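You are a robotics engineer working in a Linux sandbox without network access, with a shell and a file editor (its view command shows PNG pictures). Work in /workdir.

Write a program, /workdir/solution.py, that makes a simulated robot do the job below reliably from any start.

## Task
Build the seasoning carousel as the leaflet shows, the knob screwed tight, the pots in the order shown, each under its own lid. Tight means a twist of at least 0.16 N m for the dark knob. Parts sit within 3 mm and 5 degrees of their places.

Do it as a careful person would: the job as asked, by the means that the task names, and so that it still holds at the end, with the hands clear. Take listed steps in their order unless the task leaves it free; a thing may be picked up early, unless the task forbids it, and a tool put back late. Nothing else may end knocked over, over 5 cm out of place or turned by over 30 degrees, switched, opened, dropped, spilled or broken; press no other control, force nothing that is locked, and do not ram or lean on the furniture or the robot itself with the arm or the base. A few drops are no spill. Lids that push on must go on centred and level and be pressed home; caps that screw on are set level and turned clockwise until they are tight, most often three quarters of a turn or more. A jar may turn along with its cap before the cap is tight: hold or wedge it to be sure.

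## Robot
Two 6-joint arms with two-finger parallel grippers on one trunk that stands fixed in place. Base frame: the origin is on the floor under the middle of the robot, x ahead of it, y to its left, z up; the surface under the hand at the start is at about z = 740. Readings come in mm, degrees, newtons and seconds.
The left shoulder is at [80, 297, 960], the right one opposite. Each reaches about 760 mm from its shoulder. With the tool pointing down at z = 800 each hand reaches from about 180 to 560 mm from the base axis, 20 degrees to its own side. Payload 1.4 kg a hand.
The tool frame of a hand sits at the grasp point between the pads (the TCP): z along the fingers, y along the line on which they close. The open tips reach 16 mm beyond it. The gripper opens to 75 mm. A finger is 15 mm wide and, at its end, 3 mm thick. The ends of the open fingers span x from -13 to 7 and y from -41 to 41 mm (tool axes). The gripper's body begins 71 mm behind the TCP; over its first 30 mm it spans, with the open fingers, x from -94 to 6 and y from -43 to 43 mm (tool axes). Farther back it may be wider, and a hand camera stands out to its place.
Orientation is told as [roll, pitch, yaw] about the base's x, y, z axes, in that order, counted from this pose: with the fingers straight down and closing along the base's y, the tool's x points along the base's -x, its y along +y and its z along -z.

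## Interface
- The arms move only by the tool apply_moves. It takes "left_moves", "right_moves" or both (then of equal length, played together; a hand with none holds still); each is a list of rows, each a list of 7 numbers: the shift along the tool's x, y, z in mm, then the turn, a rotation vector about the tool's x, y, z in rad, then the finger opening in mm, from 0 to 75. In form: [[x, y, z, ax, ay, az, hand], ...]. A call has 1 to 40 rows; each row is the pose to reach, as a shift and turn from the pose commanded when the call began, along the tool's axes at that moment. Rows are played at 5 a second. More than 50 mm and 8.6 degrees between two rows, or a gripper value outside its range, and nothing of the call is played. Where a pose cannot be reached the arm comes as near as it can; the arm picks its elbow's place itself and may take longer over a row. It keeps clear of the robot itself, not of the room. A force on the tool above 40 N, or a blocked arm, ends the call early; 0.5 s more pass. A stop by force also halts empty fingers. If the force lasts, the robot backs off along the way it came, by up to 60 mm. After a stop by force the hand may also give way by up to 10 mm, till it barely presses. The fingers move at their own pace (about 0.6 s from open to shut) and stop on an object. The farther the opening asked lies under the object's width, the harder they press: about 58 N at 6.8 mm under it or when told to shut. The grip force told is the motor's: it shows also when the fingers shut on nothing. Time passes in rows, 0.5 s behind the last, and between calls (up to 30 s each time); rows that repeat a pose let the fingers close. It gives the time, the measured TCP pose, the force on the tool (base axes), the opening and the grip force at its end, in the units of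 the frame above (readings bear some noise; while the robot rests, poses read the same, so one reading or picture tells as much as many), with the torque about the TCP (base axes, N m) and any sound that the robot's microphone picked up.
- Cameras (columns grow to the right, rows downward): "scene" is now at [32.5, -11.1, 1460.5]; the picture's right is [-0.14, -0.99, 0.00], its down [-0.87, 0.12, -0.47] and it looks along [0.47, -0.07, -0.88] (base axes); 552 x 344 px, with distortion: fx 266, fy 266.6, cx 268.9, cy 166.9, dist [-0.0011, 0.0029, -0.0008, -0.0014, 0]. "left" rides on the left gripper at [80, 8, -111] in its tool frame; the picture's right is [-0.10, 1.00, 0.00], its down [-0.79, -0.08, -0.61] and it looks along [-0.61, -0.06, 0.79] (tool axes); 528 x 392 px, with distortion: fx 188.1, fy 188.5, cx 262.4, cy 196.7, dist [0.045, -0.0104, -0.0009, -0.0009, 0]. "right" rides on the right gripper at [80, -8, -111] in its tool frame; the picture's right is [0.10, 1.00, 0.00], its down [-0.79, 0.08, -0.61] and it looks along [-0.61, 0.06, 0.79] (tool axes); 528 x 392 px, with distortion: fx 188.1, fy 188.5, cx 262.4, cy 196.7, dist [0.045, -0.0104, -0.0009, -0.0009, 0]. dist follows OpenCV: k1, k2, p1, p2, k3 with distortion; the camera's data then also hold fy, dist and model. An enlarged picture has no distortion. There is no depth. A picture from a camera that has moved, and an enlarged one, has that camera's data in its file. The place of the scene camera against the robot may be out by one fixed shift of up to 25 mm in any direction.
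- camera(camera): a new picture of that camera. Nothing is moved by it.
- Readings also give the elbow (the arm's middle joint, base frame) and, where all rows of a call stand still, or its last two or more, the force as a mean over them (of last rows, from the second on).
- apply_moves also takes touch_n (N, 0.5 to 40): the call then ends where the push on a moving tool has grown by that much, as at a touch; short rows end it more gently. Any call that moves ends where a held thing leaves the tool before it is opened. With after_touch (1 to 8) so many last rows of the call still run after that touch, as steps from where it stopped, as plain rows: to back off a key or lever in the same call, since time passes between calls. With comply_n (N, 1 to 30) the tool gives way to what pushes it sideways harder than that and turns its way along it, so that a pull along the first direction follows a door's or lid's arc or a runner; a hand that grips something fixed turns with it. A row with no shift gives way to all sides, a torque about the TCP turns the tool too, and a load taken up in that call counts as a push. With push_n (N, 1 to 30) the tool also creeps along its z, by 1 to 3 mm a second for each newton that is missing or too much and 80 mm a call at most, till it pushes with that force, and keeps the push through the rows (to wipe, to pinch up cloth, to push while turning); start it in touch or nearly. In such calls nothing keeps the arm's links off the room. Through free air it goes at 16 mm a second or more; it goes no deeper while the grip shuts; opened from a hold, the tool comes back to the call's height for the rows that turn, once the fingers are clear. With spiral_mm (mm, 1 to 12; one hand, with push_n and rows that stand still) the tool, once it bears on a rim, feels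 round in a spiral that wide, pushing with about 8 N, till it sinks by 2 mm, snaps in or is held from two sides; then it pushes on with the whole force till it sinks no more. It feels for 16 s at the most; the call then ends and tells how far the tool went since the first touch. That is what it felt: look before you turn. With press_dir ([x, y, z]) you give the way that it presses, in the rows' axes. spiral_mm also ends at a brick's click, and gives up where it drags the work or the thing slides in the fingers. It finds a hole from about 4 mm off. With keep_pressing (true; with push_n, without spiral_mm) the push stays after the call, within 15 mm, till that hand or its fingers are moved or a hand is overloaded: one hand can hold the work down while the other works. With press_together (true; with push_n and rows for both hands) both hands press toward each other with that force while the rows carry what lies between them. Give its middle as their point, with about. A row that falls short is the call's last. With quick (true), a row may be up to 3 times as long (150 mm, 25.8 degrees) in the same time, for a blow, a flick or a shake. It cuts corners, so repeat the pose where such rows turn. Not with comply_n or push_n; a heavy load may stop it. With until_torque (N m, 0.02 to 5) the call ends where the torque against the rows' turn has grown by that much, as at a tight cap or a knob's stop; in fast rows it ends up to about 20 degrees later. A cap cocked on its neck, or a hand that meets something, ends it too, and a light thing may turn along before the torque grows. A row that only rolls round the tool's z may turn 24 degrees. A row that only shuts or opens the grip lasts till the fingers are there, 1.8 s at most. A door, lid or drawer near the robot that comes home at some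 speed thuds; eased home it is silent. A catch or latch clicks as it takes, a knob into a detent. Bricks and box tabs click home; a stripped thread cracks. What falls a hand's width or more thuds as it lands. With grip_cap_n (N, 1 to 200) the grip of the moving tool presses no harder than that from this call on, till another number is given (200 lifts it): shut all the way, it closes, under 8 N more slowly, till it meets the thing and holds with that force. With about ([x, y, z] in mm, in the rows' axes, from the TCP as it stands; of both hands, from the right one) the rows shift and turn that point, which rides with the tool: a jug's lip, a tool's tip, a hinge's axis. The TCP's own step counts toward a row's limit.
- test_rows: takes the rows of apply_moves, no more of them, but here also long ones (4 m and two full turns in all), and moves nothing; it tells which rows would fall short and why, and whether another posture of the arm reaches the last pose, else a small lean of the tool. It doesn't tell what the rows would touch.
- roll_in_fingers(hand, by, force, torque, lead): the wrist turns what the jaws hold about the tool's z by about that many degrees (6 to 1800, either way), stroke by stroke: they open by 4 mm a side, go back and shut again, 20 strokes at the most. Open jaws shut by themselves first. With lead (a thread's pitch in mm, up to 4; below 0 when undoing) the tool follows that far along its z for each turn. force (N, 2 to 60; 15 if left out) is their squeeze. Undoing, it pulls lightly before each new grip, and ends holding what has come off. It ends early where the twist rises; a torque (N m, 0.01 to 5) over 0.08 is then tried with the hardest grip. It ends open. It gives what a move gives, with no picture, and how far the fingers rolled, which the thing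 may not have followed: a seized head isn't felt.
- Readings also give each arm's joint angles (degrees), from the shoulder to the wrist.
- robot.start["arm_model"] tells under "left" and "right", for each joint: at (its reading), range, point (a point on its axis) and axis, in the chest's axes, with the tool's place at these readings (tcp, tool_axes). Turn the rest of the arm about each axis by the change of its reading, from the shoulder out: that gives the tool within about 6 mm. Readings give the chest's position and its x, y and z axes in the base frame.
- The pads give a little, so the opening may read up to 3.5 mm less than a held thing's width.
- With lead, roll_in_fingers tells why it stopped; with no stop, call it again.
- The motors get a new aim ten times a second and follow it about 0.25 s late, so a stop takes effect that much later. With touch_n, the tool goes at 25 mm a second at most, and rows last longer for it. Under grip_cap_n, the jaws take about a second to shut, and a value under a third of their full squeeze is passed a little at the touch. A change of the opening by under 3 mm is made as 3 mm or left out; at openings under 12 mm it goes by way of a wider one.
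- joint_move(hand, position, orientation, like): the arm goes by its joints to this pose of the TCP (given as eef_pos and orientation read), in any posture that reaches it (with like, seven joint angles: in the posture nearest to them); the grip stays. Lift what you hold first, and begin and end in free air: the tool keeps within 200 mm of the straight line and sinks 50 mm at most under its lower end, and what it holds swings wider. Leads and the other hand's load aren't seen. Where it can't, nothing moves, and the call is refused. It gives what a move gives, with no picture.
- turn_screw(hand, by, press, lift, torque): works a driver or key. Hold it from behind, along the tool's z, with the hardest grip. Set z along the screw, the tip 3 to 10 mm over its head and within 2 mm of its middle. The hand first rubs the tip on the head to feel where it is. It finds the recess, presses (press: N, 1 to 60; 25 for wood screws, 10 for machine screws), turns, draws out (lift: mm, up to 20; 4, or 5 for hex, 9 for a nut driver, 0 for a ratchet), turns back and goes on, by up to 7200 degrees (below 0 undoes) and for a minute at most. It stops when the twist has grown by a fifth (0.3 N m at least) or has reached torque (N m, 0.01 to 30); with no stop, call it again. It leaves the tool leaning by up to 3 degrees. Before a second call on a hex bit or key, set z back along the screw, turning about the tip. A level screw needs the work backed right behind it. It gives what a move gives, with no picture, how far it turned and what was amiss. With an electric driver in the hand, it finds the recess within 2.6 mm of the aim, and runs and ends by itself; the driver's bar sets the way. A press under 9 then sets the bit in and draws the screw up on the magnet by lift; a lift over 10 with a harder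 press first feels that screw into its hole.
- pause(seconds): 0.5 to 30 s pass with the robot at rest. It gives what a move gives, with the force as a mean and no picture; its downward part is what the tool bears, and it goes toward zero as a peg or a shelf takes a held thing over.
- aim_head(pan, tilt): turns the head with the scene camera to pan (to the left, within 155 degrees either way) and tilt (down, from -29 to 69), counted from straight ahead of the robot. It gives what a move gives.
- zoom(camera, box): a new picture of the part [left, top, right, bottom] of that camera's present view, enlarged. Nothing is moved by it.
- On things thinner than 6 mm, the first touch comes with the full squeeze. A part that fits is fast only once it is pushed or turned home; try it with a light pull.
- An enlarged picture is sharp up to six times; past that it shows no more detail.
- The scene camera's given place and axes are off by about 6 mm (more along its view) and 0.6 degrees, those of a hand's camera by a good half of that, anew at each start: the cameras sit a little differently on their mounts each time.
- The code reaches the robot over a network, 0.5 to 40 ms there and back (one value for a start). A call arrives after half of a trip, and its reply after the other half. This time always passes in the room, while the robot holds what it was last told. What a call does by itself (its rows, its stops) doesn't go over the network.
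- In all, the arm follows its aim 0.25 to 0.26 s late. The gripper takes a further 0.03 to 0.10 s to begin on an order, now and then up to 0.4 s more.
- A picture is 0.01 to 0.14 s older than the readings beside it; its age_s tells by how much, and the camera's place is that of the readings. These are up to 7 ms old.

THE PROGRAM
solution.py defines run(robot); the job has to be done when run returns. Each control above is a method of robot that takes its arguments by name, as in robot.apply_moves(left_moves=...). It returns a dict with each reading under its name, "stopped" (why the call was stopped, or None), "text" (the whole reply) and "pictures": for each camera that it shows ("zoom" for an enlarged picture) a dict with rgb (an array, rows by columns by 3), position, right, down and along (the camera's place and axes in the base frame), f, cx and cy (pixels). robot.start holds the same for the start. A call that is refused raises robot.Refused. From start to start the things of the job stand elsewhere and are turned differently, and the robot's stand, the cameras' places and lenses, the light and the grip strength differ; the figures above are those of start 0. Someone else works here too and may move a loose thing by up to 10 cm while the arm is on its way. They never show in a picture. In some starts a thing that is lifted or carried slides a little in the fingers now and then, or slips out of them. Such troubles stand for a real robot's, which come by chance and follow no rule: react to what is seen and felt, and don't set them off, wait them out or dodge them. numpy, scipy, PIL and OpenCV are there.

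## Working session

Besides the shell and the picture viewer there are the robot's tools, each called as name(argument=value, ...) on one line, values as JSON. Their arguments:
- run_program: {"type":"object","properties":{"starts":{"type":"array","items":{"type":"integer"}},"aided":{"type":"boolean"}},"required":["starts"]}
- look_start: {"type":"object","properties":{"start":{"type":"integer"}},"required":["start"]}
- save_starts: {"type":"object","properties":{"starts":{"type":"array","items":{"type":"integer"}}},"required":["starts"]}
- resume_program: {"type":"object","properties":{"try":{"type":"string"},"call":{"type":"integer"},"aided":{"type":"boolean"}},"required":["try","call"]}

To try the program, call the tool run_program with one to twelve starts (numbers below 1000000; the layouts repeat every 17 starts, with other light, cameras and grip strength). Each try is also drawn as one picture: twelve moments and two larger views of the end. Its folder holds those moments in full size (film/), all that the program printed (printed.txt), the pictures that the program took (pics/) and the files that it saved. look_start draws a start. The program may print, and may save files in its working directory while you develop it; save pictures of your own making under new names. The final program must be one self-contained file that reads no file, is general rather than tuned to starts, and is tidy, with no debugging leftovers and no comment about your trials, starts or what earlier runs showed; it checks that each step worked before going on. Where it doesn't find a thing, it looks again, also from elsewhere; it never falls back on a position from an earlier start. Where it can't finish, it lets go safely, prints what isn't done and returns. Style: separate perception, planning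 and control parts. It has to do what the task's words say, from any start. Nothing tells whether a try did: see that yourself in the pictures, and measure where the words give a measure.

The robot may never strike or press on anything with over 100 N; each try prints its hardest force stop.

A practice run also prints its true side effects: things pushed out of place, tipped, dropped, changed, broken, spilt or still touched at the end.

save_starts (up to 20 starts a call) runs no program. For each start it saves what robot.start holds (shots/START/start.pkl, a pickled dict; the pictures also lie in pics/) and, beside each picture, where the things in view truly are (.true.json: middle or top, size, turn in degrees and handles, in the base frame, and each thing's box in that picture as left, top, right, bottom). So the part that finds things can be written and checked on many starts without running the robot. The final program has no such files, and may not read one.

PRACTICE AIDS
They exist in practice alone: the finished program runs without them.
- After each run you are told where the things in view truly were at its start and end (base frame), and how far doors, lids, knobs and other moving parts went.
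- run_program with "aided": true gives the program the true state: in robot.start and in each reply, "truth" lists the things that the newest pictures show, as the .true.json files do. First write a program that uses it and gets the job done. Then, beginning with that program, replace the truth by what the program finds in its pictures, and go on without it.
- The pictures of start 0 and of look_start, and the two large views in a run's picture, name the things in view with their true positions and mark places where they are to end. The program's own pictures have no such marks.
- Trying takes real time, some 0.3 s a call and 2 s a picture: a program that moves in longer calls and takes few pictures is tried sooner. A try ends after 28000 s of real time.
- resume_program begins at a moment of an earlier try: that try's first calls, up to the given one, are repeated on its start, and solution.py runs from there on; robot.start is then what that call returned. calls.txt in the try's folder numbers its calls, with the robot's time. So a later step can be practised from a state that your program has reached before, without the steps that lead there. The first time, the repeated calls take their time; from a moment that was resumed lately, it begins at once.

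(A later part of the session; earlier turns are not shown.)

```bash
cd /workdir && cat src/a_geometry.py
```

```text
"""Builds the seasoning carousel: bush, cage, balls, platter, knob, pots and lids.

The file has five parts: geometry, perception, planning, control and the job.
Lengths are in mm, angles in rad unless a name says otherwise; poses are 4x4 matrices.
"""
import collections
import contextlib
import functools
import itertools

import cv2
import numpy as np

# =====================================================================================
# Geometry: rigid motions and the shapes of the parts and of the hand
# =====================================================================================

DEG = np.pi / 180
UP = np.array([0.0, 0.0, 1.0])
TOOL_DOWN = np.diag([-1.0, 1.0, -1.0])
HANDS = ("left", "right")
TABLE = 740.0


def rotation(vector):
    return cv2.Rodrigues(np.asarray(vector, float).reshape(3))[0]


def rotation_vector(matrix):
    skew = 0.5 * np.array([matrix[2, 1] - matrix[1, 2], matrix[0, 2] - matrix[2, 0],
                           matrix[1, 0] - matrix[0, 1]])
    sine, cosine = np.linalg.norm(skew), 0.5 * (np.trace(matrix) - 1)
    if cosine < -0.9:
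        return cv2.Rodrigues(np.ascontiguousarray(matrix))[0].ravel()
    return skew * (np.arctan2(sine, cosine) / sine if sine > 1e-9 else 1.0)


def pose(position=(0, 0, 0), axes=None):
    result = np.eye(4)
    result[:3, 3] = position
    if axes is not None:
        u, _, vt = np.linalg.svd(axes)
        result[:3, :3] = u @ vt
    return result


def upright(position, yaw=0.0):
    return pose(position, rotation(UP * yaw))


def inverse(a):
    result = np.eye(4)
    result[:3, :3] = a[:3, :3].T
    result[:3, 3] = -a[:3, :3].T @ a[:3, 3]
    return result


def apply(a, points):
    return np.asarray(points, float) @ a[:3, :3].T + a[:3, 3]


def shifted(a, shift):
    """The pose moved by a shift along the room's axes."""
    result = a.copy()
    result[:3, 3] += shift
    return result


def turned(a, vector, pivot):
    """The pose turned about a point by a rotation vector along the room's axes."""
    turn = rotation(vector)
    return pose(pivot + turn @ (a[:3, 3] - pivot), turn @ a[:3, :3])


def nudged(a, twist):
    """The pose changed by a small shift and turn along its own axes."""
    return a @ pose(twist[:3], rotation(twist[3:]))


def twist_between(a, b):
    step = inverse(a) @ b
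    return np.r_[step[:3, 3], rotation_vector(step[:3, :3])]


def blend(a, b, share):
    return nudged(a, twist_between(a, b) * share)


def unit(vectors):
    return vectors / (np.linalg.norm(vectors, axis=-1, keepdims=True) + 1e-12)


def wrap(angle, period=2 * np.pi):
    return (angle + period / 2) % period - period / 2


def yaw_of(a):
    return np.arctan2(a[1, 0], a[0, 0])


def tilt_of(a):
    return np.arccos(np.clip(a[2, 2], -1, 1))


def read_pose(reply, hand):
    roll, pitch, yaw = np.radians(reply[f"{hand}_orientation"])
    return pose(reply[f"{hand}_eef_pos"],
                rotation([0, 0, yaw]) @ rotation([0, pitch, 0]) @ rotation([roll, 0, 0]) @ TOOL_DOWN)


def orientation_of(tool):
    m = tool[:3, :3] @ TOOL_DOWN
    return np.degrees([np.arctan2(m[2, 1], m[2, 2]), -np.arcsin(m[2, 0]), np.arctan2(m[1, 0], m[0, 0])]).tolist()


def camera_pose(picture):
    return pose(picture["position"], np.c_[picture["right"], picture["down"], picture["along"]])


def ring(radius, count, first=0.0):
    angles = first + np.arange(count) * 2 * np.pi / count
    return radius * np.c_[np.cos(angles), np.sin(angles)]


def leaning(azimuth, lean):
    """Tool axes with level jaws and the fingers tipped from straight down toward an azimuth."""
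    return rotation(UP * azimuth) @ rotation([0, -lean, 0]) @ TOOL_DOWN


class Shape:
    """A part, with its origin in the middle of its foot.

    tubes (x, y, inner radius, outer radius, bottom, top), a sphere or a slab (half length,
    half width, height) make up its volume. circles (x, y, radius, z), walls (x, y, radius,
    bottom, top) and lines (two ends) are the edges that show. It looks the same again after
    a turn by its period.
    """

    def __init__(self, tubes=(), circles=(), walls=(), lines=(), sphere=0.0, slab=None, period=None):
        def centred(rows, width):
            return np.array([(0,) * (width - len(row)) + tuple(row) for row in rows],
                            float).reshape(-1, width)
        self.tubes, self.circles, self.walls = centred(tubes, 6), centred(circles, 4), centred(walls, 5)
        self.lines = np.array(lines, float).reshape(-1, 2, 3)
        self.sphere, self.slab, self.period = sphere, slab, period
        self.radius = max([sphere, *self.tubes[:, 3], *np.linalg.norm(self.lines[..., :2], axis=2).ravel()])
        self.height = max([2 * sphere, *self.tubes[:, 5], *self.lines[..., 2].ravel()])

    def hides(self, points, eye, slack=0.5):
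        """Which points (in the part's frame) the part hides from an eye."""
        x, y, inner, outer, bottom, top = self.tubes.T[:, :, None]
        ray = eye - points
        rise = np.where(np.abs(ray[:, 2]) < 1e-6, 1e-6, ray[:, 2])
        a, b = (bottom + slack - points[:, 2]) / rise, (top - slack - points[:, 2]) / rise
        enter, leave = np.clip(np.minimum(a, b), 0, 1), np.clip(np.maximum(a, b), 0, 1)
        px, py, dx, dy = points[:, 0] - x, points[:, 1] - y, ray[:, 0], ray[:, 1]
        nearest = np.clip(-(px * dx + py * dy) / (dx * dx + dy * dy + 1e-9), enter, leave)
        least, first, last = (np.hypot(px + dx * t, py + dy * t) for t in (nearest, enter, leave))
        hit = (leave > enter) & (least < outer - slack) & (np.maximum(first, last) > inner + slack * (inner > 0))
        return hit.any(axis=0)

    def outline(self, eye, step):
        """Points and directions of the edges that show from an eye, about a step apart."""
        points, directions = [], []
        if self.sphere:
            middle = UP * self.sphere
            distance = max(np.linalg.norm(eye - middle), 1.5 * self.sphere)
            toward = unit(eye - middle)
            side = unit(np.cross(toward, [0.3, 1.0, 0.1]))
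            plane = np.array([side, np.cross(toward, side)])
            around = ring(1, int(np.clip(2 * np.pi * self.sphere / step, 14, 48)))
            sine = self.sphere / distance
            return (middle + self.sphere * (toward * sine + np.sqrt(1 - sine ** 2) * around @ plane),
                    around[:, ::-1] * [-1, 1] @ plane)
        for x, y, radius, z in self.circles:
            around = ring(1, int(np.clip(2 * np.pi * radius / step, 8, 72)))
            points.append(np.c_[around * radius + (x, y), np.full(len(around), z)])
            directions.append(np.c_[-around[:, 1], around[:, 0], np.zeros(len(around))])
        for x, y, radius, bottom, top in self.walls:
            distance = np.hypot(eye[0] - x, eye[1] - y)
            if distance < 1.1 * radius:
                continue
            heights = np.linspace(bottom, top, int(np.clip((top - bottom) / step, 2, 20)) + 2)[1:-1]
            for side in (-1, 1):
                angle = np.arctan2(eye[1] - y, eye[0] - x) + side * np.arccos(radius / distance)
                foot = (x + radius * np.cos(angle), y + radius * np.sin(angle), 0)
                points.append(foot + heights[:, None] * UP)
                directions.append(np.tile(UP * side, (len(heights), 1)))
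        for start, end in self.lines:
            count = int(np.clip(np.linalg.norm(end - start) / step, 1, 30))
            points.append(start + (np.arange(count)[:, None] + 0.5) / count * (end - start))
            directions.append(np.tile(unit(end - start), (count, 1)))
        points, directions = np.vstack(points), np.vstack(directions)
        shows = ~self.hides(points, eye)
        return points[shows], directions[shows]

    def distance(self, points):
        """How far points (in the part's frame) are outside the part; below zero inside it."""
        if self.sphere:
            return np.linalg.norm(points - UP * self.sphere, axis=-1) - self.sphere
        if self.slab:
            beyond = np.abs(points) - self.slab
            return np.linalg.norm(np.maximum(beyond, 0), axis=-1) + np.minimum(beyond.max(axis=-1), 0)
        result = np.inf
        for x, y, inner, outer, bottom, top in self.tubes:
            radius = np.hypot(points[..., 0] - x, points[..., 1] - y)
            across = np.maximum(radius - outer, inner - radius) if inner > 15 else radius - outer
            along = np.maximum(points[..., 2] - top, bottom - points[..., 2])
            outside = np.hypot(np.maximum(across, 0), np.maximum(along, 0))
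            result = np.minimum(result, outside + np.minimum(np.maximum(across, along), 0))
        return result

    def top(self, points, reach):
        """The part's greatest height within reach of each of some points on its foot plane."""
        result = np.full(len(points), -np.inf)
        if self.sphere:
            result[np.hypot(points[:, 0], points[:, 1]) < self.sphere + reach] = self.height
        if self.slab:
            result[(np.abs(points[:, :2]) < np.add(self.slab[:2], reach)).all(axis=1)] = self.slab[2]
        for x, y, inner, outer, _, top in self.tubes:
            radius = np.hypot(points[:, 0] - x, points[:, 1] - y)
            result = np.where((radius < outer + reach) & (radius >= inner - reach), np.maximum(result, top), result)
        return result


HOLES = ring(58.0, 8)
POCKETS = ring(66.0, 4, np.pi / 4)
DIMPLES = np.array([(x, y) for x in (-23, 23) for y in (-63, -21, 21, 63)], float)
TRAY_CORNERS = np.array([(45, 85, 8), (-45, 85, 8), (-45, -85, 8), (45, -85, 8)], float)
SHAPES = {
    "tray": Shape(slab=tuple(TRAY_CORNERS[0]), lines=list(zip(TRAY_CORNERS, np.roll(TRAY_CORNERS, 1, axis=0))),
                  circles=[(x, y, 8.3, 8) for x, y in DIMPLES], period=np.pi),
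    "base": Shape(tubes=[(0, 85, 0, 12), (79, 85, 0, 17), (0, 6, 0, 69), (0, 4, 0, 85)],
                  circles=[(85, 0), (84.3, 17), (79, 16.7), (50, 12), (66, 12)],
                  walls=[(85, 0, 16), (6, 14, 68)]),
    "bush": Shape(tubes=[(0, 16, 0, 5), (6.3, 10, 0, 52)],
                  circles=[(16, 0), (16, 5), (8.8, 53), (6.1, 53)], walls=[(10, 5, 51)]),
    "cage": Shape(tubes=[(0, 46, 0, 7), (0, 75, 0, 6), (70, 75, 0, 7), (10.35, 16, 0, 23)],
                  circles=[(75, 0), (75, 7), (16, 23), (10.2, 23)] + [(x, y, 10.4, 5.6) for x, y in HOLES],
                  walls=[(16, 7, 23)], period=np.pi / 4),
    "ball": Shape(tubes=[(0, 8.5, 3, 17)], sphere=10.0),
    "platter": Shape(tubes=[(0, 105, 0, 6), (102, 105, 0, 9), (10.4, 21, 0, 32)]
                     + [(x, y, 24.4, 27, 0, 12.3) for x, y in POCKETS],
                     circles=[(104.3, 0.3), (105, 9), (102, 9), (21, 32), (10.2, 32), (20.8, 6)]
                     + [(x, y, r, z) for x, y in POCKETS for r, z in ((24.65, 10.8), (26.35, 12.4), (27.1, 6))],
                     walls=[(21, 6, 32)], period=np.pi / 2),
    "knob": Shape(tubes=[(0, 14.5, 0, 30), (0, 10, 0, 34)],
                  circles=[(14.5, 0), (14.5, 30), (9, 34)], walls=[(14.5, 0, 30)]),
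    "pot": Shape(tubes=[(0, 22.4, 0, 4), (20.1, 22.4, 0, 42)],
                 circles=[(22.4, 0), (22.4, 42), (20.1, 42)], walls=[(22.4, 0, 42)]),
    "lid": Shape(tubes=[(0, 19.5, 0, 8), (0, 24, 7, 9), (0, 15, 7, 12), (0, 7.4, 0, 27.5)],
                 circles=[(24, 8.3), (6.3, 27.7)], walls=[(7.4, 14, 26)]),
}

CAMERA_SIDE = {"left": 8.0, "right": -8.0}
# One finger, as (x, distance from its pad, z) along the tool's axes: its corners, and the edges that its camera sees.
FINGER = np.array([(7, 0, 16), (7, 3, 16), (-7, 0, 16), (-7, 3, 16), (7, 8, -11), (-29, 0, -11), (-29, 7, -11),
                   (-50, 0, -32), (-50, 15, -32), (7, 25, -50), (7, 0, -62), (7, 27, -62), (-50, 0, -62),
                   (-50, 27, -62)], float)
FINGER_EDGES = np.array([[(6.8, 2.8, 15.7), (6.8, 7.6, -11.4)], [(6.8, 7.6, -11.4), (6.8, 17.4, -35)],
                         [(6.8, 0.9, 15.7), (6.8, 1.6, 15.7)], [(6.8, 1.6, 15.7), (6.8, 2.4, 15.7)],
                         [(6.8, 0, 15.7), (-5.5, -0.1, 14.8)], [(-12, 0.1, 8.8), (-38, 1.3, -22.3)]])
FINGER_HEEL = np.array([(x, y, z) for x, z in ((-50, -32), (-94, -53), (-94, -62), (-50, -62))
                        for y in (0, 27)], float)


def box_corners(xs, ys, zs):
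    return np.array(list(itertools.product(xs, ys, zs)), float)


def hand_pieces(hand, opening):
    """Convex pieces of the hand, each as its corners along the tool's axes; the camera comes last."""
    pieces = [piece * [1, side, 1] + [0, side * opening / 2, 0]
              for side in (-1, 1) for piece in (FINGER, FINGER_HEEL)]
    pieces.append(box_corners((-94, 6), (-46, 46), (-60, -85)))
    pieces.append(np.array([(x - 44, y, z) for x, y in ring(33, 8) for z in (-85, -170)]))
    side = CAMERA_SIDE[hand]
    pieces.append(box_corners((-15, 78), (side - 8, side + 8), (-114, -124)))
    pieces.append(np.array([(x, side + y, z) for x, z in ((87, -102), (103, -119), (89, -133), (73, -117))
                            for y in (-17, 17)], float))
    return pieces


def spins(axis, angles):
    """Rotation matrices about one axis, for an array of angles."""
    cross = np.cross(np.eye(3), axis)
    angles = np.asarray(angles)[..., None, None]
    return np.eye(3) + np.sin(angles) * cross + (1 - np.cos(angles)) * (cross @ cross)


def angle_about(axis, start, end):
    """The angle about an axis that takes one direction to another."""
    return np.arctan2(np.cross(start, end) @ axis, (start * end).sum(axis=-1) - (start @ axis) * (end @ axis))


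class Kinematics:
    """An arm with a yaw joint, three parallel pitch joints, a wrist yaw and a roll.

    Joint angles and poses may come in arrays of any shape.
    """

    def __init__(self, model, chest):
        self.used = [k for k, axis in enumerate(model["axis"]) if np.any(axis)]
        self.rest = np.radians(model["at"])[self.used]
        self.limits = np.radians(model["range"])[self.used]
        self.points = apply(chest, np.array(model["point"])[self.used])
        self.axes = unit(np.array(model["axis"])[self.used]) @ chest[:3, :3].T
        self.tool = chest @ pose(model["tcp"], np.transpose(model["tool_axes"]))
        self.wrist = self.points[5] + self.axes[5] * ((self.points[4] - self.points[5]) @ self.axes[5])
        self.upper_arm, self.forearm = np.diff(self.points[1:4], axis=0)
        self.straight = self.rest[2] - angle_about(self.axes[1], self.upper_arm, self.forearm)

    def links(self, joints):
        """How each link has moved from its place at rest."""
        result, motion = [], np.eye(4)
        for k, (point, axis) in enumerate(zip(self.points, self.axes)):
            step = np.zeros(joints.shape[:-1] + (4, 4))
            step[..., :3, :3] = spins(axis, joints[..., k] - self.rest[k])
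            step[..., :3, 3] = point - step[..., :3, :3] @ point
            step[..., 3, 3] = 1
            motion = motion @ step
            result.append(motion)
        return np.stack(result, axis=-3)

    def forward(self, joints):
        return self.links(joints)[..., 5, :, :] @ self.tool

    def skeleton(self, joints):
        """A point on each joint's axis, and these axes."""
        links = self.links(joints)
        turns = links[..., :3, :3]
        return (turns @ self.points[..., None])[..., 0] + links[..., :3, 3], (turns @ self.axes[..., None])[..., 0]

    def jacobian(self, joints, point=(0, 0, 0)):
        """How a point of the tool shifts and turns, along the room's axes, with each joint."""
        points, axes = self.skeleton(joints)
        return np.vstack([np.cross(axes, apply(self.forward(joints), point) - points).T, axes.T])

    def solve(self, tool):
        """Joint angles with the elbow up; for a pose out of reach the elbow comes out straight."""
        def moved(turn, vectors):
            return (turn @ vectors[..., None])[..., 0]
        axes, hub = self.axes, self.points[0]
        motion = tool @ inverse(self.tool)
        wrist = motion[..., :3, :3] @ self.wrist + motion[..., :3, 3] - hub
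        yaw = angle_about(axes[0], np.cross(axes[1], UP), wrist)
        back = spins(axes[0], -yaw)
        turn, wrist = back @ motion[..., :3, :3], moved(back, wrist) + hub
        side = np.sign(np.cross(axes[1], axes[5]) @ axes[4])
        pitch = angle_about(axes[1], axes[4], side * np.cross(axes[1], turn @ axes[5]))
        turn = spins(axes[1], -pitch) @ turn
        swing = angle_about(axes[4], axes[5], turn @ axes[5])
        roll = angle_about(axes[5], axes[4], spins(axes[4], -swing) @ turn @ axes[4])
        span = wrist - spins(axes[1], pitch) @ (self.wrist - self.points[3]) - self.points[1]
        a, b = np.linalg.norm(self.upper_arm), np.linalg.norm(self.forearm)
        bend = np.arccos(np.clip(((span * span).sum(axis=-1) - a * a - b * b) / (2 * a * b), -1, 1))
        elbow = self.straight + bend - self.rest[2]
        shoulder = angle_about(axes[1], self.upper_arm + spins(axes[1], elbow) @ self.forearm, span)
        return self.rest + np.stack([yaw, shoulder, elbow, wrap(pitch - shoulder - elbow), swing, roll], axis=-1)

    def slack(self, joints):
        """How far the nearest joint is from its end, or the elbow from straight."""
        room = np.minimum(joints - self.limits[:, 0], self.limits[:, 1] - joints).min(axis=-1)
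        return np.minimum(room, joints[..., 2] - self.straight)
```

```bash
cd /workdir && cat src/b_fit.py src/d_model.py
```

```text
# =====================================================================================
# Perception: pictures, edge fitting, finding the parts and reading the leaflet
# =====================================================================================

class Body:
    """Something with a pose, given against a parent or the room, and how loosely that is known."""

    def __init__(self, local, parent=None, name="", kind=None, colour=None):
        self.local, self.parent, self.name, self.kind, self.colour = local, parent, name, kind, colour
        self.shape = SHAPES.get(kind)

    @property
    def pose(self):
        return self.local if self.parent is None else self.parent.pose @ self.local

    @property
    def position(self):
        return self.pose[:3, 3]

    def lineage(self):
        return [self] + (self.parent.lineage() if self.parent else [])

    def attach(self, parent):
        self.local = self.pose if parent is None else inverse(parent.pose) @ self.pose
        self.parent = parent

    def summit(self, points, reach):
        """The body's greatest height within reach of the plumb lines through some points."""
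        place, shape = self.pose, self.shape
        if shape.sphere:
            place = pose(apply(place, UP * shape.sphere) - UP * shape.sphere)
        if tilt_of(place) < 15 * DEG:
            return place[2, 3] + shape.top(apply(inverse(upright(place[:3, 3], yaw_of(place))), points), reach)
        middle, size = apply(place, UP * shape.height / 2), np.hypot(shape.radius, shape.height / 2)
        return np.where(np.linalg.norm(points[:, :2] - middle[:2], axis=1) < size + reach, middle[2] + size, -np.inf)


class View:
    """A picture, the body of the camera that took it, and the pixels that the robot covers."""

    def __init__(self, picture, camera):
        self.camera = camera
        self.image = picture["rgb"].astype(np.float32)
        self.height, self.width = self.image.shape[:2]
        self.focal = np.array([picture["f"], picture.get("fy", picture["f"])], float)
        self.centre = np.array([picture["cx"], picture["cy"]], float)
        self.distortion = picture.get("dist")
        self.covered = np.zeros((self.height, self.width), np.uint8)
        if "blank" in picture:
            self.covered = cv2.dilate(picture["blank"].astype(np.uint8), np.ones((9, 9), np.uint8))
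        self._edges = None

    def project(self, points):
        """Pixels of points given along the camera's axes."""
        xy = points[..., :2] / np.maximum(points[..., 2:], 5.0)
        if self.distortion is not None:
            k1, k2, p1, p2 = self.distortion[:4]
            x, y = np.clip(xy[..., 0], -4, 4), np.clip(xy[..., 1], -4, 4)
            r2 = np.minimum(x * x + y * y, 4.0)
            gain = 1 + k1 * r2 + k2 * r2 * r2
            xy = np.stack([x * gain + 2 * p1 * x * y + p2 * (r2 + 2 * x * x),
                           y * gain + p1 * (r2 + 2 * y * y) + 2 * p2 * x * y], axis=-1)
        return xy * self.focal + self.centre

    def pixels(self, points):
        """Pixels of points given in the room."""
        return self.project(apply(inverse(self.camera.pose), points))

    def mm_per_pixel(self, point):
        return max(apply(inverse(self.camera.pose), point)[2], 20.0) / self.focal[0]

    def shows(self, pixels, margin=4):
        inside = ((pixels >= margin) & (pixels < (self.width - 1 - margin, self.height - 1 - margin))).all(axis=-1)
        column, row = np.moveaxis(np.where(inside[..., None], pixels + 0.5, 0).astype(int), -1, 0)
        return inside & (self.covered[row, column] == 0)

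    def cover(self, corners, margin):
        """Marks the pixels of a convex piece of the robot, grown by a margin in mm."""
        local = apply(inverse(self.camera.pose), corners)
        if local[:, 2].max() < 10:
            return
        hull = cv2.convexHull(np.clip(self.project(local), -4000, 4000).astype(np.int32))
        grow = margin * self.focal[0] / max(np.median(local[:, 2]), 60.0)
        cv2.fillConvexPoly(self.covered, hull, 1)
        cv2.polylines(self.covered, [hull], True, 1, int(2 * grow) + 3)

    def sample(self, image, pixels):
        flat = pixels.reshape(-1, pixels.shape[-2], 2).astype(np.float32)
        values = [cv2.remap(image, flat[k:k + 30000], None, cv2.INTER_LINEAR, borderMode=cv2.BORDER_REPLICATE)
                  for k in range(0, len(flat), 30000)]
        return np.concatenate(values).reshape(pixels.shape[:-1] + image.shape[2:])

    def match_edges(self, pixels, normals, reach):
        """Offset along each normal to the likeliest edge within reach, and that edge's contrast."""
        across = np.arange(-reach - 2, reach + 3)[None, :, None] * normals[:, None, :]
        tangents = normals[:, ::-1] * [-1, 1]
        profile = np.mean([self.sample(self.image, (pixels + k * tangents)[:, None, :] + across)
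                           for k in (-2, -1, 0, 1, 2)], axis=0)
        slope = np.linalg.norm(profile[:, 2:] - profile[:, :-2], axis=2)
        contrast = slope[:, 1:-1] / (profile[:, 2:-2].mean(axis=2) + 15)
        peak = (slope[:, 1:-1] >= slope[:, :-2]) & (slope[:, 1:-1] > slope[:, 2:])
        offsets = np.arange(-reach, reach + 1)
        best = (np.minimum(contrast, 0.5) * peak * np.exp(-(offsets / reach) ** 2)).argmax(axis=1)
        index = np.arange(len(pixels))
        before, at, after = (slope[index, best + k] for k in range(3))
        fine = np.clip(0.5 * (before - after) / (before - 2 * at + after - 1e-6), -0.5, 0.5)
        return offsets[best] + fine, contrast[index, best] * peak[index, best]

    def edge_field(self):
        """Per pixel: how edge-like it is, and its edge's normal as a doubled angle."""
        if self._edges is None:
            smooth = np.log(cv2.GaussianBlur(self.image, (0, 0), 1.1) + 12)
            gx, gy = cv2.Sobel(smooth, -1, 1, 0) / 8, cv2.Sobel(smooth, -1, 0, 1) / 8
            xx, yy, xy = (gx * gx).sum(axis=2), (gy * gy).sum(axis=2), (gx * gy).sum(axis=2)
            power = xx + yy
            gain = 1 / (power + 0.035 ** 2)
            field = np.dstack([(xx - yy) * gain, 2 * xy * gain]) * (self.covered == 0)[..., None]
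            self._edges = cv2.GaussianBlur(field.astype(np.float32), (0, 0), 0.8)
        return self._edges


def visible_outline(view, body, others, spacing=5.0):
    """Points and directions (in the room) of a body's edges that the view should show."""
    place, eye = body.pose, view.camera.position
    middle = apply(place, UP * body.shape.height / 2)
    scale = view.mm_per_pixel(middle)
    reach = 1.6 * max(body.shape.radius, body.shape.height) / scale
    pixel = view.pixels(middle)
    if (pixel < -reach).any() or (pixel > np.array([view.width, view.height]) + reach).any():
        return np.zeros((0, 3)), np.zeros((0, 3))
    points, directions = body.shape.outline(apply(inverse(place), eye), spacing * scale)
    points, directions = apply(place, points), directions @ place[:3, :3].T
    keep = view.shows(view.pixels(points)) & ((points - eye) @ view.camera.pose[:3, 2] > 20)
    sight = unit(middle - eye)
    for other in others:
        if other is body or not keep.any():
            continue
        offset = other.position - eye
        along = offset @ sight
        room = body.shape.radius + other.shape.radius + body.shape.height / 2 + other.shape.height
        if along < np.linalg.norm(middle - eye) + room and np.linalg.norm(offset - along * sight) < room:
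            back = inverse(other.pose)
            keep &= ~other.shape.hides(apply(back, points), apply(back, eye))
    return points[keep], directions[keep]


class Fit:
    """Adjusts the poses of loose bodies till the edges of shapes lie on those in the pictures.

    loose maps each adjustable body to the spread of its pose: six standard deviations
    along its own axes, or a covariance. A body carries its children along.
    """

    def __init__(self, views, bodies, loose, occluders=None, reaches=(6, 4, 3, 2, 2)):
        self.views, self.loose = views, list(loose)
        self.roots = [np.diag(s) if np.ndim(s) == 1 else np.linalg.cholesky(s + 1e-12 * np.eye(6))
                      for s in (np.asarray(loose[body], float) for body in self.loose)]
        self.start = [body.local.copy() for body in self.loose]
        self.state = np.zeros(6 * len(self.loose))
        self.covariance = np.eye(len(self.state))
        self.support, self.samples = {}, {}
        for reach in reaches:
            self._step(views, bodies, bodies if occluders is None else occluders, reach)

    def _rows(self, view, body, occluders, reach):
        points, directions = visible_outline(view, body, occluders)
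        if len(points) < 4:
            return None
        pixels = view.pixels(points)
        normals = unit(view.pixels(points + 0.1 * directions) - pixels)[:, ::-1] * [1, -1]
        offsets, contrast = view.match_edges(pixels, normals, reach)
        pull = np.stack([((view.pixels(points + 0.1 * axis) - pixels) * normals).sum(axis=1) / 0.1
                         for axis in np.eye(3)], axis=1)
        jacobian = np.zeros((len(points), len(self.state)))
        for k, mover in enumerate(self.loose):
            sign = (mover in body.lineage()) - (mover in view.camera.lineage())
            if sign:
                place = mover.pose
                twist = np.c_[pull @ place[:3, :3], np.cross(points - place[:3, 3], pull) @ place[:3, :3]]
                jacobian[:, 6 * k:6 * k + 6] = sign * twist @ self.roots[k]
        noise = np.hypot(0.9, 0.4 * np.linalg.norm(pull, axis=1))
        return jacobian, offsets, np.clip((contrast - 0.05) / 0.12, 0, 1), noise

    def _step(self, views, bodies, occluders, reach):
        found = [(body, rows) for view in views for body in bodies
                 for rows in [self._rows(view, body, occluders, reach)] if rows]
        self.support, self.samples = {}, {}
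        if not found:
            return
        jacobian, offsets, trust, noise = (np.concatenate(column) for column in zip(*(rows for _, rows in found)))
        change, weights = np.zeros(len(self.state)), trust / noise ** 2
        for _ in range(4):
            information = jacobian.T @ (jacobian * weights[:, None]) + np.eye(len(self.state))
            change = np.linalg.solve(information, jacobian.T @ (weights * offsets) - self.state)
            misfit = offsets - jacobian @ change
            weights = trust / noise ** 2 / (1 + (misfit / (0.25 * reach + 0.3 * noise)) ** 2) ** 2
        self.state += change
        self.covariance = np.linalg.inv(information)
        for k, body in enumerate(self.loose):
            body.local = nudged(self.start[k], self.roots[k] @ self.state[6 * k:6 * k + 6])
        agrees = (np.abs(misfit) < noise) * trust
        at = 0
        for body, rows in found:
            count = len(rows[1])
            self.samples[body] = self.samples.get(body, 0) + count
            self.support[body] = self.support.get(body, 0) + agrees[at:at + count].sum()
            at += count

    def agreement(self, *bodies):
        """The share of the bodies' edge points (all, if none is named) that lie on edges."""
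        bodies = bodies or list(self.samples)
        total = sum(self.samples.get(body, 0) for body in bodies)
        return sum(self.support.get(body, 0) for body in bodies) / max(total, 12)

    def spread(self, body):
        """The covariance of a loose body's pose along its own axes."""
        k = self.loose.index(body)
        return self.roots[k] @ self.covariance[6 * k:6 * k + 6, 6 * k:6 * k + 6] @ self.roots[k].T

    def undo(self):
        for body, start in zip(self.loose, self.start):
            body.local = start


def edge_scores(view, points, directions, motions):
    """How well edge points fit the picture after each of some rigid motions (n x 4 x 4, in the room)."""
    seen = inverse(view.camera.pose) @ motions
    moved = np.einsum("nij,kj->nki", seen[:, :3, :3], points) + seen[:, None, :3, 3]
    pixels = view.project(moved)
    tangents = unit(view.project(moved + 0.1 * np.einsum("nij,kj->nki", seen[:, :3, :3], directions)) - pixels)
    field = view.sample(view.edge_field(), pixels)
    tx, ty = tangents[..., 0], tangents[..., 1]
    along = field[..., 0] * (ty * ty - tx * tx) - field[..., 1] * 2 * tx * ty
    shows = view.shows(pixels, 1)
    return (np.maximum(along, -0.1) * shows).sum(axis=1) / np.maximum(shows.sum(axis=1), 0.6 * len(points))


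class ArmModel:
    """Where a hand truly is for given joint readings, learnt from what its camera sees.

    A Kalman filter over the joints' offsets, gains and sag under weight, the place of the
    arm's foot, a fixed error of the tool, and a last bit that holds near one posture only.
    """

    OFFSET, GAIN, SAG, FOOT, TOOL, NEAR = (slice(k, k + 6) for k in range(0, 36, 6))
    SPREAD = np.r_[[3 * DEG] * 6, [0.01] * 6, np.array([0, 0.2, 0.2, 0.5, 0.5, 0.5]) * DEG,
                   [12.0] * 3, [1 * DEG] * 3, [1.0] * 3, [0.4 * DEG] * 3, [0.8] * 3, [0.12 * DEG] * 3]
    MIDDLE = np.radians([15, 30, 85, 45, 90, 0])
    YAW_PLAY = 0.15 * DEG

    def __init__(self, kinematics):
        self.kinematics = kinematics
        self.state, self.covariance = np.zeros(36), np.diag(self.SPREAD ** 2)
        self.last, self.load, self.looks = self.MIDDLE, 0.0, 0

    def torques(self, joints, own=1.0):
        """The weight's torque about each joint in N m, from the load and rough masses of the arm's own links."""
        points, axes = self.kinematics.skeleton(joints)
        tool = self.kinematics.forward(joints)
        shoulder, elbow, pitch, swing = (points[..., k, :] for k in (1, 2, 3, 4))
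        torques = np.zeros(joints.shape)
        for centre, mass, joint in (((shoulder + elbow) / 2, 1.4 * own, 1), ((elbow + pitch) / 2, own, 2),
                                    (pitch, 0.45 * own, 2), (swing, 0.4 * own, 3),
                                    (tool[..., :3, :] @ (-44, 0, -90, 1), 0.7 * own, 5), (tool[..., :3, 3], self.load, 5)):
            about = (axes * np.cross(centre[..., None, :] - points, -UP)).sum(axis=-1)
            torques[..., :joint + 1] += mass * 9.81e-3 * about[..., :joint + 1]
        return torques

    def _bend(self, joints):
        state = self.state
        return state[self.OFFSET] + state[self.GAIN] * (joints - self.MIDDLE) + state[self.SAG] * self.torques(joints)

    def _ends(self):
        hub = pose(self.kinematics.points[0])
        return (nudged(hub, self.state[self.FOOT]) @ inverse(hub),
                nudged(np.eye(4), self.state[self.TOOL] + self.state[self.NEAR]))

    def tool(self, joints):
        foot, tip = self._ends()
        return foot @ self.kinematics.forward(joints + self._bend(joints)) @ tip

    def skeleton(self, joints):
        return apply(self._ends()[0], self.kinematics.skeleton(joints + self._bend(joints))[0])

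    def joints(self, tool):
        """The readings at which the hand truly has a pose, and how far they are from any end of travel."""
        foot, tip = self._ends()
        true = self.kinematics.solve(inverse(foot) @ tool @ inverse(tip))
        joints = true - self._bend(true - self._bend(true - self.state[self.OFFSET]))
        return joints, np.minimum(self.kinematics.slack(joints), true[..., 2] - self.kinematics.straight)

    def _sensitivity(self, joints):
        """How the tool moves, along its own axes, with each of the filter's values."""
        true = joints + self._bend(joints)
        tool = self.kinematics.forward(true)
        own = np.kron(np.eye(2), tool[:3, :3].T)
        by_joint = own @ self.kinematics.jacobian(true)
        by_foot = own @ np.block([[np.eye(3), np.cross(np.eye(3), tool[:3, 3] - self.kinematics.points[0]).T],
                                  [np.zeros((3, 3)), np.eye(3)]])
        return np.hstack([by_joint, by_joint * (joints - self.MIDDLE), by_joint * self.torques(joints), by_foot,
                          np.eye(6), np.eye(6)])

    def _fade(self, joints):
        """The filter after a move from the last look's posture, which leaves less of what held there."""
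        keep = np.ones(36)
        keep[self.NEAR] = 0.9 * np.exp(-np.linalg.norm(joints - self.last) / 0.4)
        covariance = self.covariance * np.outer(keep, keep) + np.diag((1 - keep ** 2) * self.SPREAD ** 2)
        if abs(joints[0] - self.last[0]) > 0.05 * DEG:
            play = self._sensitivity(joints)[:, 0] * self.YAW_PLAY
            covariance[self.NEAR, self.NEAR] += np.outer(play, play)
        return self.state * keep, covariance

    def spread(self, joints):
        """The covariance of the tool's pose at a posture."""
        sensitivity = self._sensitivity(joints)
        return sensitivity @ self._fade(joints)[1] @ sensitivity.T

    def arrive(self, joints):
        self.state, self.covariance = self._fade(joints)
        self.last = joints

    def learn(self, joints, tool, spread):
        """Takes over the tool's pose and its covariance, as fitted with this model's own as the prior."""
        sensitivity = self._sensitivity(joints)
        before = sensitivity @ self.covariance @ sensitivity.T
        gain = self.covariance @ sensitivity.T @ np.linalg.inv(before)
        for _ in range(3):
            self.state = self.state + gain @ twist_between(self.tool(joints), tool)
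        self.covariance = self.covariance - gain @ (before - spread) @ gain.T
        self.looks += 1


def calibrate_mount(view, tool, opening):
    """Sets a hand camera's place against its own fingers; tells whether their edges were found."""
    fingers = [Body(pose((0, side * opening / 2, 0)), tool) for side in (-1, 1)]
    for side, finger in zip((-1, 1), fingers):
        finger.shape = Shape(lines=FINGER_EDGES * [1, side, 1])
    points, directions = (np.vstack(part) for part in zip(*(visible_outline(view, f, []) for f in fingers)))
    eye, across = view.camera.pose, np.arange(-9, 9.1, 0.75)
    shifts = np.array(list(itertools.product(across, across, np.arange(-15, 15.1, 3))))
    motions = np.tile(np.eye(4), (len(shifts), 1, 1))
    motions[:, :3, 3] = -shifts @ eye[:3, :3].T
    before = view.camera.local
    view.camera.local = before @ pose(shifts[edge_scores(view, points, directions, motions).argmax()])
    found = Fit([view], fingers, {view.camera: [4, 4, 6] + [0.2 * DEG] * 3}, []).agreement() > 0.65
    if not found:
        view.camera.local = before
    return found


def search_turn(view, bodies, span):
    """The turn about the camera, by up to a span, that best lays the bodies' edges on the picture's."""
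    points, directions = (np.vstack(part) for part in zip(*(visible_outline(view, body, [], 8.0) for body in bodies)))
    if len(points) < 30:
        return np.eye(4)
    some = np.linspace(0, len(points) - 1, 200).astype(int)
    eye, best = view.camera.pose, np.zeros(3)
    for reach, steps in ((span, np.array([0.8, 0.8, 2.0]) * DEG), (1.2 * DEG, np.array([0.3, 0.3, 0.6]) * DEG)):
        turns = best + np.array(list(itertools.product(*(np.arange(-reach, reach + 1e-6, step) for step in steps))))
        motions = np.array([eye @ pose(axes=rotation(turn)) @ inverse(eye) for turn in turns])
        k = edge_scores(view, points[some], directions[some], motions).argmax()
        best = turns[k]
    return inverse(motions[k])


def search_spin(view, body, things):
    """Turns a body on its axis, with all that it carries, to where its edges best lie on the picture's."""
    riders = [other for other in things if body in other.lineage()]
    points, directions = (np.vstack(part) for part in zip(*(visible_outline(view, rider, things) for rider in riders)))
    if len(points) > 60:
        turns = np.linspace(-0.5, 0.5, 61) * body.shape.period
        motions = np.array([turned(np.eye(4), UP * turn, body.position) for turn in turns])
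        scores = edge_scores(view, points, directions, motions)
        if scores.max() > scores[27:34].max() + 0.05:
            body.local = body.local @ upright((0, 0, 0), turns[scores.argmax()])
```

```bash
cd /workdir && cat src/c_find.py
```

```text
def stitch(tiles):
    """One picture from enlarged pictures of a camera that hasn't moved."""
    focal = tiles[0]["f"]
    spans = np.array([[(-t["cx"], -t["cy"]), (t["rgb"].shape[1] - t["cx"], t["rgb"].shape[0] - t["cy"])]
                      for t in tiles]) * np.array([focal / t["f"] for t in tiles])[:, None, None]
    corner = np.floor(spans[:, 0].min(axis=0))
    size = tuple((spans[:, 1].max(axis=0) - corner).astype(int))
    total, weight = np.zeros(size[::-1] + (3,), np.float32), np.zeros(size[::-1], np.float32)
    for tile in tiles:
        scale = focal / tile["f"]
        warp = np.array([[scale, 0, -corner[0] - scale * tile["cx"]], [0, scale, -corner[1] - scale * tile["cy"]]])
        rows, columns = (np.minimum(np.arange(n), np.arange(n)[::-1]) + 0.5 for n in tile["rgb"].shape[:2])
        share = cv2.warpAffine(np.outer(rows, columns).astype(np.float32), warp, size)
        total += share[..., None] * cv2.warpAffine(tile["rgb"].astype(np.float32), warp, size, flags=cv2.INTER_CUBIC,
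                                                   borderMode=cv2.BORDER_REPLICATE)
        weight += share
    return {"rgb": np.clip(total / np.maximum(weight, 1e-6)[..., None], 0, 255), "f": focal, "cx": -corner[0],
            "cy": -corner[1], "blank": weight <= 0}


class Finder:
    """Looks for parts in a view, among the edges that the known things don't explain."""

    AREA = ((170, 835), (-720, 720))

    def __init__(self, view, known):
        self.view, self.palette, self.known = view, Palette(view), []
        self.field = view.edge_field().copy()
        for body in known:
            self.explain(body)

    def explain(self, body):
        self.known.append(body)
        points, _ = visible_outline(self.view, body, self.known, 1.0)
        if body.shape.radius < 30 and len(points):
            hull = cv2.convexHull(self.view.pixels(points).astype(np.int32))
            cv2.fillConvexPoly(self.field, hull, (0, 0))
        for column, row in np.round(self.view.pixels(points)).astype(int).tolist():
            cv2.circle(self.field, (column, row), 3, (0, 0), -1)

    def rest_height(self, spots, shape):
        """The height at which a small part would lie at these spots of the table."""
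        height = np.full(len(spots), TABLE)
        for body in self.known if shape.radius < 30 else ():
            if body.shape.radius > 30:
                local = apply(inverse(body.pose), spots)
                height = np.maximum(height, body.position[2] + body.shape.top(local, 0.3 * shape.radius))
        return height

    def proposals(self, shape, postures, count):
        """The likeliest poses for a shape that lies in one of some postures, best first."""
        view, eye = self.view, self.view.camera.position
        step, cell = (1.5, 36.0) if shape.radius < 30 else (4.5, 72.0)
        field = self.field if shape.radius < 30 else cv2.GaussianBlur(self.field, (0, 0), 3) * 2
        spots = np.stack(np.meshgrid(*(np.arange(*span, step) for span in self.AREA), [TABLE]), -1).reshape(-1, 3)
        size = int(2.2 * shape.radius / view.mm_per_pixel(spots.mean(axis=0))) | 1
        busy = cv2.blur(np.linalg.norm(self.field, axis=2), (size, size))
        pixels = view.pixels(spots + UP * (shape.height / 2 + 5))
        spots, pixels = spots[view.shows(pixels)], pixels[view.shows(pixels)].astype(int)
        spots = spots[busy[pixels[:, 1], pixels[:, 0]] > 3.0 / size]
        spots[:, 2] = self.rest_height(spots, shape)
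        cells = np.floor(spots[:, :2] / cell) @ (1, 1000)
        found = []
        for members in (spots[cells == label] for label in np.unique(cells)):
            middle = members.mean(axis=0)
            anchors = view.pixels(members + UP * shape.height / 2) - view.pixels(middle + UP * shape.height / 2)
            for posture in postures:
                place = shifted(posture, middle)
                points, directions = shape.outline(apply(inverse(place), eye), max(shape.radius / 5, 3.0))
                pixels = view.pixels(apply(place, points))
                tx, ty = unit(view.pixels(apply(place, points + 0.1 * directions)) - pixels).T
                seen = view.sample(field, anchors[:, None] + pixels)
                scores = np.maximum(seen[..., 0] * (ty * ty - tx * tx) - seen[..., 1] * 2 * tx * ty, -0.1).mean(axis=1)
                found.append((scores.max(), shifted(posture, members[scores.argmax()])))
        best = []
        for score, place in sorted(found, key=lambda entry: -entry[0]):
            if len(best) < count and all(np.linalg.norm(place[:2, 3] - other[:2, 3]) > shape.radius
                                         for _, other in best):
                best.append((score, place))
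        return best

    def find(self, wanted, postures):
        """Places as many as can be found of some parts of one kind, and returns these."""
        kind, shape = wanted[0].kind, wanted[0].shape
        candidates = []
        for score, place in self.proposals(shape, postures, len(wanted) + (10 if shape.radius < 30 else 0)):
            trial = Body(place, kind=kind)
            if shape.radius < 30:
                if shape.sphere and centre_on_glint(self.view, trial) < 1.35:
                    continue
                fit = Fit([self.view], [trial], {trial: resting_spread(place, 1.5)}, self.known, reaches=(3, 2, 2))
                look = self.palette.look(trial, self.known)
                if fit.agreement() < 0.55 or score < 0.3 or not (look and look.suits(kind)):
                    continue
                score, trial.colour = score + fit.agreement(), look.colour
            elif score < 0.5:
                continue
            candidates.append((score, trial))
        found = []
        for _, trial in sorted(candidates, key=lambda entry: -entry[0]):
            for body in wanted:
                if body not in found and body.colour in (None, trial.colour):
                    body.parent, body.local = None, trial.local
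                    found.append(body)
                    self.explain(body)
                    break
        return found


def centre_on_glint(view, ball):
    """Slides a ball under the glint of the light overhead; tells how much that outshines the ball round it."""
    middle = apply(ball.pose, UP * ball.shape.sphere)
    glint = middle + ball.shape.sphere * unit(UP + unit(view.camera.position - middle))
    steps = np.arange(-7, 7.1, 0.5)
    shifts = np.stack(np.meshgrid(steps, steps, [0.0]), -1)[:, :, 0]
    brightness = cv2.GaussianBlur(view.sample(view.image, view.pixels(glint + shifts)).sum(axis=2), (0, 0), 3)
    shift = shifts.reshape(-1, 3)[brightness.argmax()]
    ball.local = shifted(ball.local, shift)
    around = view.sample(view.image, view.pixels(glint + shift + ring(4.5, 16) @ view.camera.pose[:3, :2].T))
    return brightness.max() / np.percentile(around.sum(axis=1), 70)


def resting_spread(place, sideways, turn=0.05, height=0.0):
    """The covariance, along its own axes, of a thing that can only slide and turn on what it lies on."""
    own = np.kron(np.eye(2), place[:3, :3].T)
    return own @ np.diag(np.square([sideways, sideways, height, 0, 0, turn])) @ own.T


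HUES = {"red": 5.0, "yellow": 47.0, "green": 137.0, "blue": 218.0}


class Look:
    """The colours within a part's outline: hue in degrees, saturation, and brightness against the table."""

    def __init__(self, pixels):
        hue, saturation, brightness = pixels.T
        saturation = saturation * (brightness > 0.12)
        strongest = hue[np.argsort(-saturation)[:len(hue) // 8 + 1]]
        mean = np.angle(np.exp(1j * strongest * DEG).mean()) / DEG
        self.colour = min(HUES, key=lambda name: abs(wrap(HUES[name] - mean, 360)))
        self.coloured = (saturation > 0.4).mean()
        self.brightness = np.median(brightness)

    def suits(self, kind):
        return {"pot": self.brightness > 0.35 and self.coloured > 0.02,
                "lid": self.brightness > 0.35 and self.coloured > 0.5,
                "bush": self.brightness > 0.3 and self.coloured > 0.4 and self.colour == "yellow",
                "knob": self.brightness < 0.55,
                "ball": self.coloured < 0.45}[kind]


class Palette:
    """A view's colours, with the light's cast taken out by way of the table's known tint."""

    def __init__(self, view):
        self.view = view
        spots = np.stack(np.meshgrid(np.arange(250, 800, 15), np.arange(-450, 450, 15), [TABLE]), -1)
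        pixels = view.pixels(spots.reshape(-1, 3))
        table = np.median(view.sample(view.image, pixels[view.shows(pixels)]), axis=0)
        balanced = (view.image + 3) / (table + 3) * np.array([0.86, 1.0, 0.86], np.float32)
        self.hsv = cv2.cvtColor(balanced, cv2.COLOR_RGB2HSV)

    def look(self, body, others):
        points, _ = visible_outline(self.view, body, others, 2.0)
        inside = np.zeros(self.hsv.shape[:2], np.uint8)
        if len(points) > 2:
            cv2.fillConvexPoly(inside, cv2.convexHull(np.round(self.view.pixels(points)).astype(np.int32)), 1)
        inside = cv2.erode(inside, np.ones((3, 3), np.uint8)) > 0
        return Look(self.hsv[inside]) if inside.any() else None

    def blobs(self, colour, rows):
        """Middles and radii of the patches of one colour in the picture's top rows."""
        hue, saturation, brightness = np.moveaxis(self.hsv[:rows], -1, 0)
        mask = (np.abs(wrap(hue - HUES[colour], 360)) < (20 if colour == "red" else 35)) \
            & (saturation > 0.35) & (brightness > 0.12)
        mask = cv2.morphologyEx(mask.astype(np.uint8), cv2.MORPH_CLOSE, np.ones((3, 3), np.uint8))
        _, _, stats, middles = cv2.connectedComponentsWithStats(mask)
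        return [(complex(x, -y), np.sqrt(area / np.pi)) for (x, y), area in zip(middles[1:], stats[1:, 4]) if area > 40]


def read_leaflet(view):
    """The direction from the spindle to each colour's pot, as the leaflet's view from above shows it.

    There the red, green and blue pots are three corners of a square; yellow takes the fourth.
    """
    palette, names = Palette(view), ("red", "green", "blue")
    rows = int(view.pixels(np.array([850.0, 0.0, TABLE]))[1])
    best, order = 0.2, None
    for trio in itertools.product(*(palette.blobs(name, rows) for name in names)):
        spots, radii = (np.array(column) for column in zip(*trio))
        for corner in range(3):
            a, b = spots[corner - 1] - spots[corner], spots[corner - 2] - spots[corner]
            misfit = min(abs(a - 1j * b), abs(a + 1j * b)) / (abs(a) + 1) + np.abs(radii / (abs(a) + 1) - 0.26).max()
            if misfit < best:
                rays = np.append(spots, spots[corner] + a + b) - (spots[corner] + (a + b) / 2)
                best, order = misfit, dict(zip(names + ("yellow",), np.angle(rays) - np.pi / 2))
    return order


SEAT_HEIGHTS = {"bush": 12.0, "cage": 17.0, "ball": -5.0, "platter": 32.0, "knob": 66.8, "pot": 6.0, "lid": 35.6}
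THREAD = 7.7  # how far over its seat the knob rests before it is screwed down


def seat_on(parent, kind, spot=(0.0, 0.0)):
    return Body(upright((*spot, SEAT_HEIGHTS[kind] + THREAD * (kind == "knob"))), parent, kind=kind)


class World:
    """What is known of the things on the table, in a frame whose floor is the table's top."""

    def __init__(self):
        def part(kind, name=None, colour=None):
            return Body(None, name=name or kind, kind=kind, colour=colour)
        self.platter, self.base, self.cage, self.tray = map(part, ("platter", "base", "cage", "tray"))
        self.pots = {colour: part("pot", f"{colour} pot", colour) for colour in HUES}
        self.lids = {colour: part("lid", f"{colour} lid", colour) for colour in HUES}
        self.bush, self.knob = part("bush"), part("knob")
        self.balls = [part("ball", f"ball {k + 1}") for k in range(len(HOLES))]
        self.all = [self.platter, self.base, self.cage, self.tray, *self.pots.values(), *self.lids.values(),
                    self.bush, self.knob, *self.balls]

    @property
    def things(self):
        return [body for body in self.all if body.local is not None]

    @property
    def missing(self):
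        return [body for body in self.all if body.local is None]

    @property
    def loose(self):
        return [body for body in self.things if body.parent is None and body is not self.base]

    def forget(self, body):
        for other in [other for other in self.things if body in other.lineage()]:
            other.parent = other.local = None

    def free_play(self, body):
        """The spread of the cage or the platter that a body is or rides on: these spin freely on the bush."""
        return {other: [0, 0, 0, 0, 0, 2 * DEG] for other in body.lineage()
                if other.parent is self.base and other.kind in ("cage", "platter")}

    def settle(self, view, camera_spread, sideways, reaches):
        """Sets a camera and the things that can move right by a view."""
        loose = {body: resting_spread(body.pose, sideways, 0.08) for body in self.loose}
        if sideways > 5 and self.base.local is not None:
            loose[self.base] = resting_spread(self.base.pose, sideways)
        for body in (self.cage, self.platter):
            loose.update(self.free_play(body))
        return Fit([view], self.things, {view.camera: camera_spread, **loose}, reaches=reaches)

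    def find_missing(self, view, camera_spread, sideways=1.0):
        finder = Finder(view, self.things)
        for kind, group in itertools.groupby(self.missing, key=lambda body: body.kind):
            shape = SHAPES[kind]
            yaws = np.arange(0, shape.period, 7.5 * DEG) if shape.period else [0.0]
            if finder.find(list(group), [upright((0, 0, 0), yaw) for yaw in yaws]) and shape.radius > 30:
                self.settle(view, camera_spread, sideways, (9, 6, 4, 3, 2))
                finder = Finder(view, self.things)
        self.settle(view, camera_spread, sideways, (3, 2, 2))

    def count_balls(self, view):
        """Takes those of the cage's holes as filled that show a ball's glint."""
        spare = [ball for ball in self.balls if ball.parent is self.cage or ball.local is None]
        for ball in spare:
            self.forget(ball)
        for hole in HOLES:
            seat, trial = seat_on(self.cage, "ball", hole), seat_on(self.cage, "ball", hole)
            glint = centre_on_glint(view, trial)
            note("hole %.1f %.1f" % (glint, np.linalg.norm(trial.position - seat.position)), level=2)  # dbg
            if glint > 1.5 and np.linalg.norm(trial.position - seat.position) < 4 and spare:
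                spare[0].parent, spare[0].local = self.cage, seat.local
                del spare[0]

    def verify(self, view, camera_spread, seated):
        """Forgets the loose things, and those of some seated ones, that a view of the whole table doesn't bear out."""
        for body in (self.cage, self.platter):
            if body.parent is self.base:
                search_spin(view, body, self.things)
        fit, palette = self.settle(view, camera_spread, 1.0, (12, 8, 5, 3, 2)), Palette(view)
        gone = [body for body in self.loose if fit.samples.get(body, 0) >= 10 and fit.agreement(body) < 0.45]
        note("loose", *["%s %.2f" % (body.name, fit.agreement(body)) for body in self.loose if fit.agreement(body) < 0.65])  # dbg
        for body in seated:
            if body.parent and body.kind != "ball":
                fit = Fit([view], [body], {body: [0.7, 0.7, 0.7, DEG, DEG, DEG]}, self.things, (3, 2, 2))
                fit.undo()
                look = body.shape.radius < 30 and palette.look(body, self.things)
                note("verify", body.name, fit.samples.get(body), "%.2f" % fit.agreement(), look and "%s %s %.2f %.2f" % (look.suits(body.kind), look.colour, look.coloured, look.brightness))  # dbg
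                if fit.agreement() < 0.45 or look and not look.suits(body.kind):
                    gone.append(body)
        for body in gone:
            self.forget(body)
        if self.cage.parent is self.base and self.platter.parent is not self.base:
            self.count_balls(view)
```

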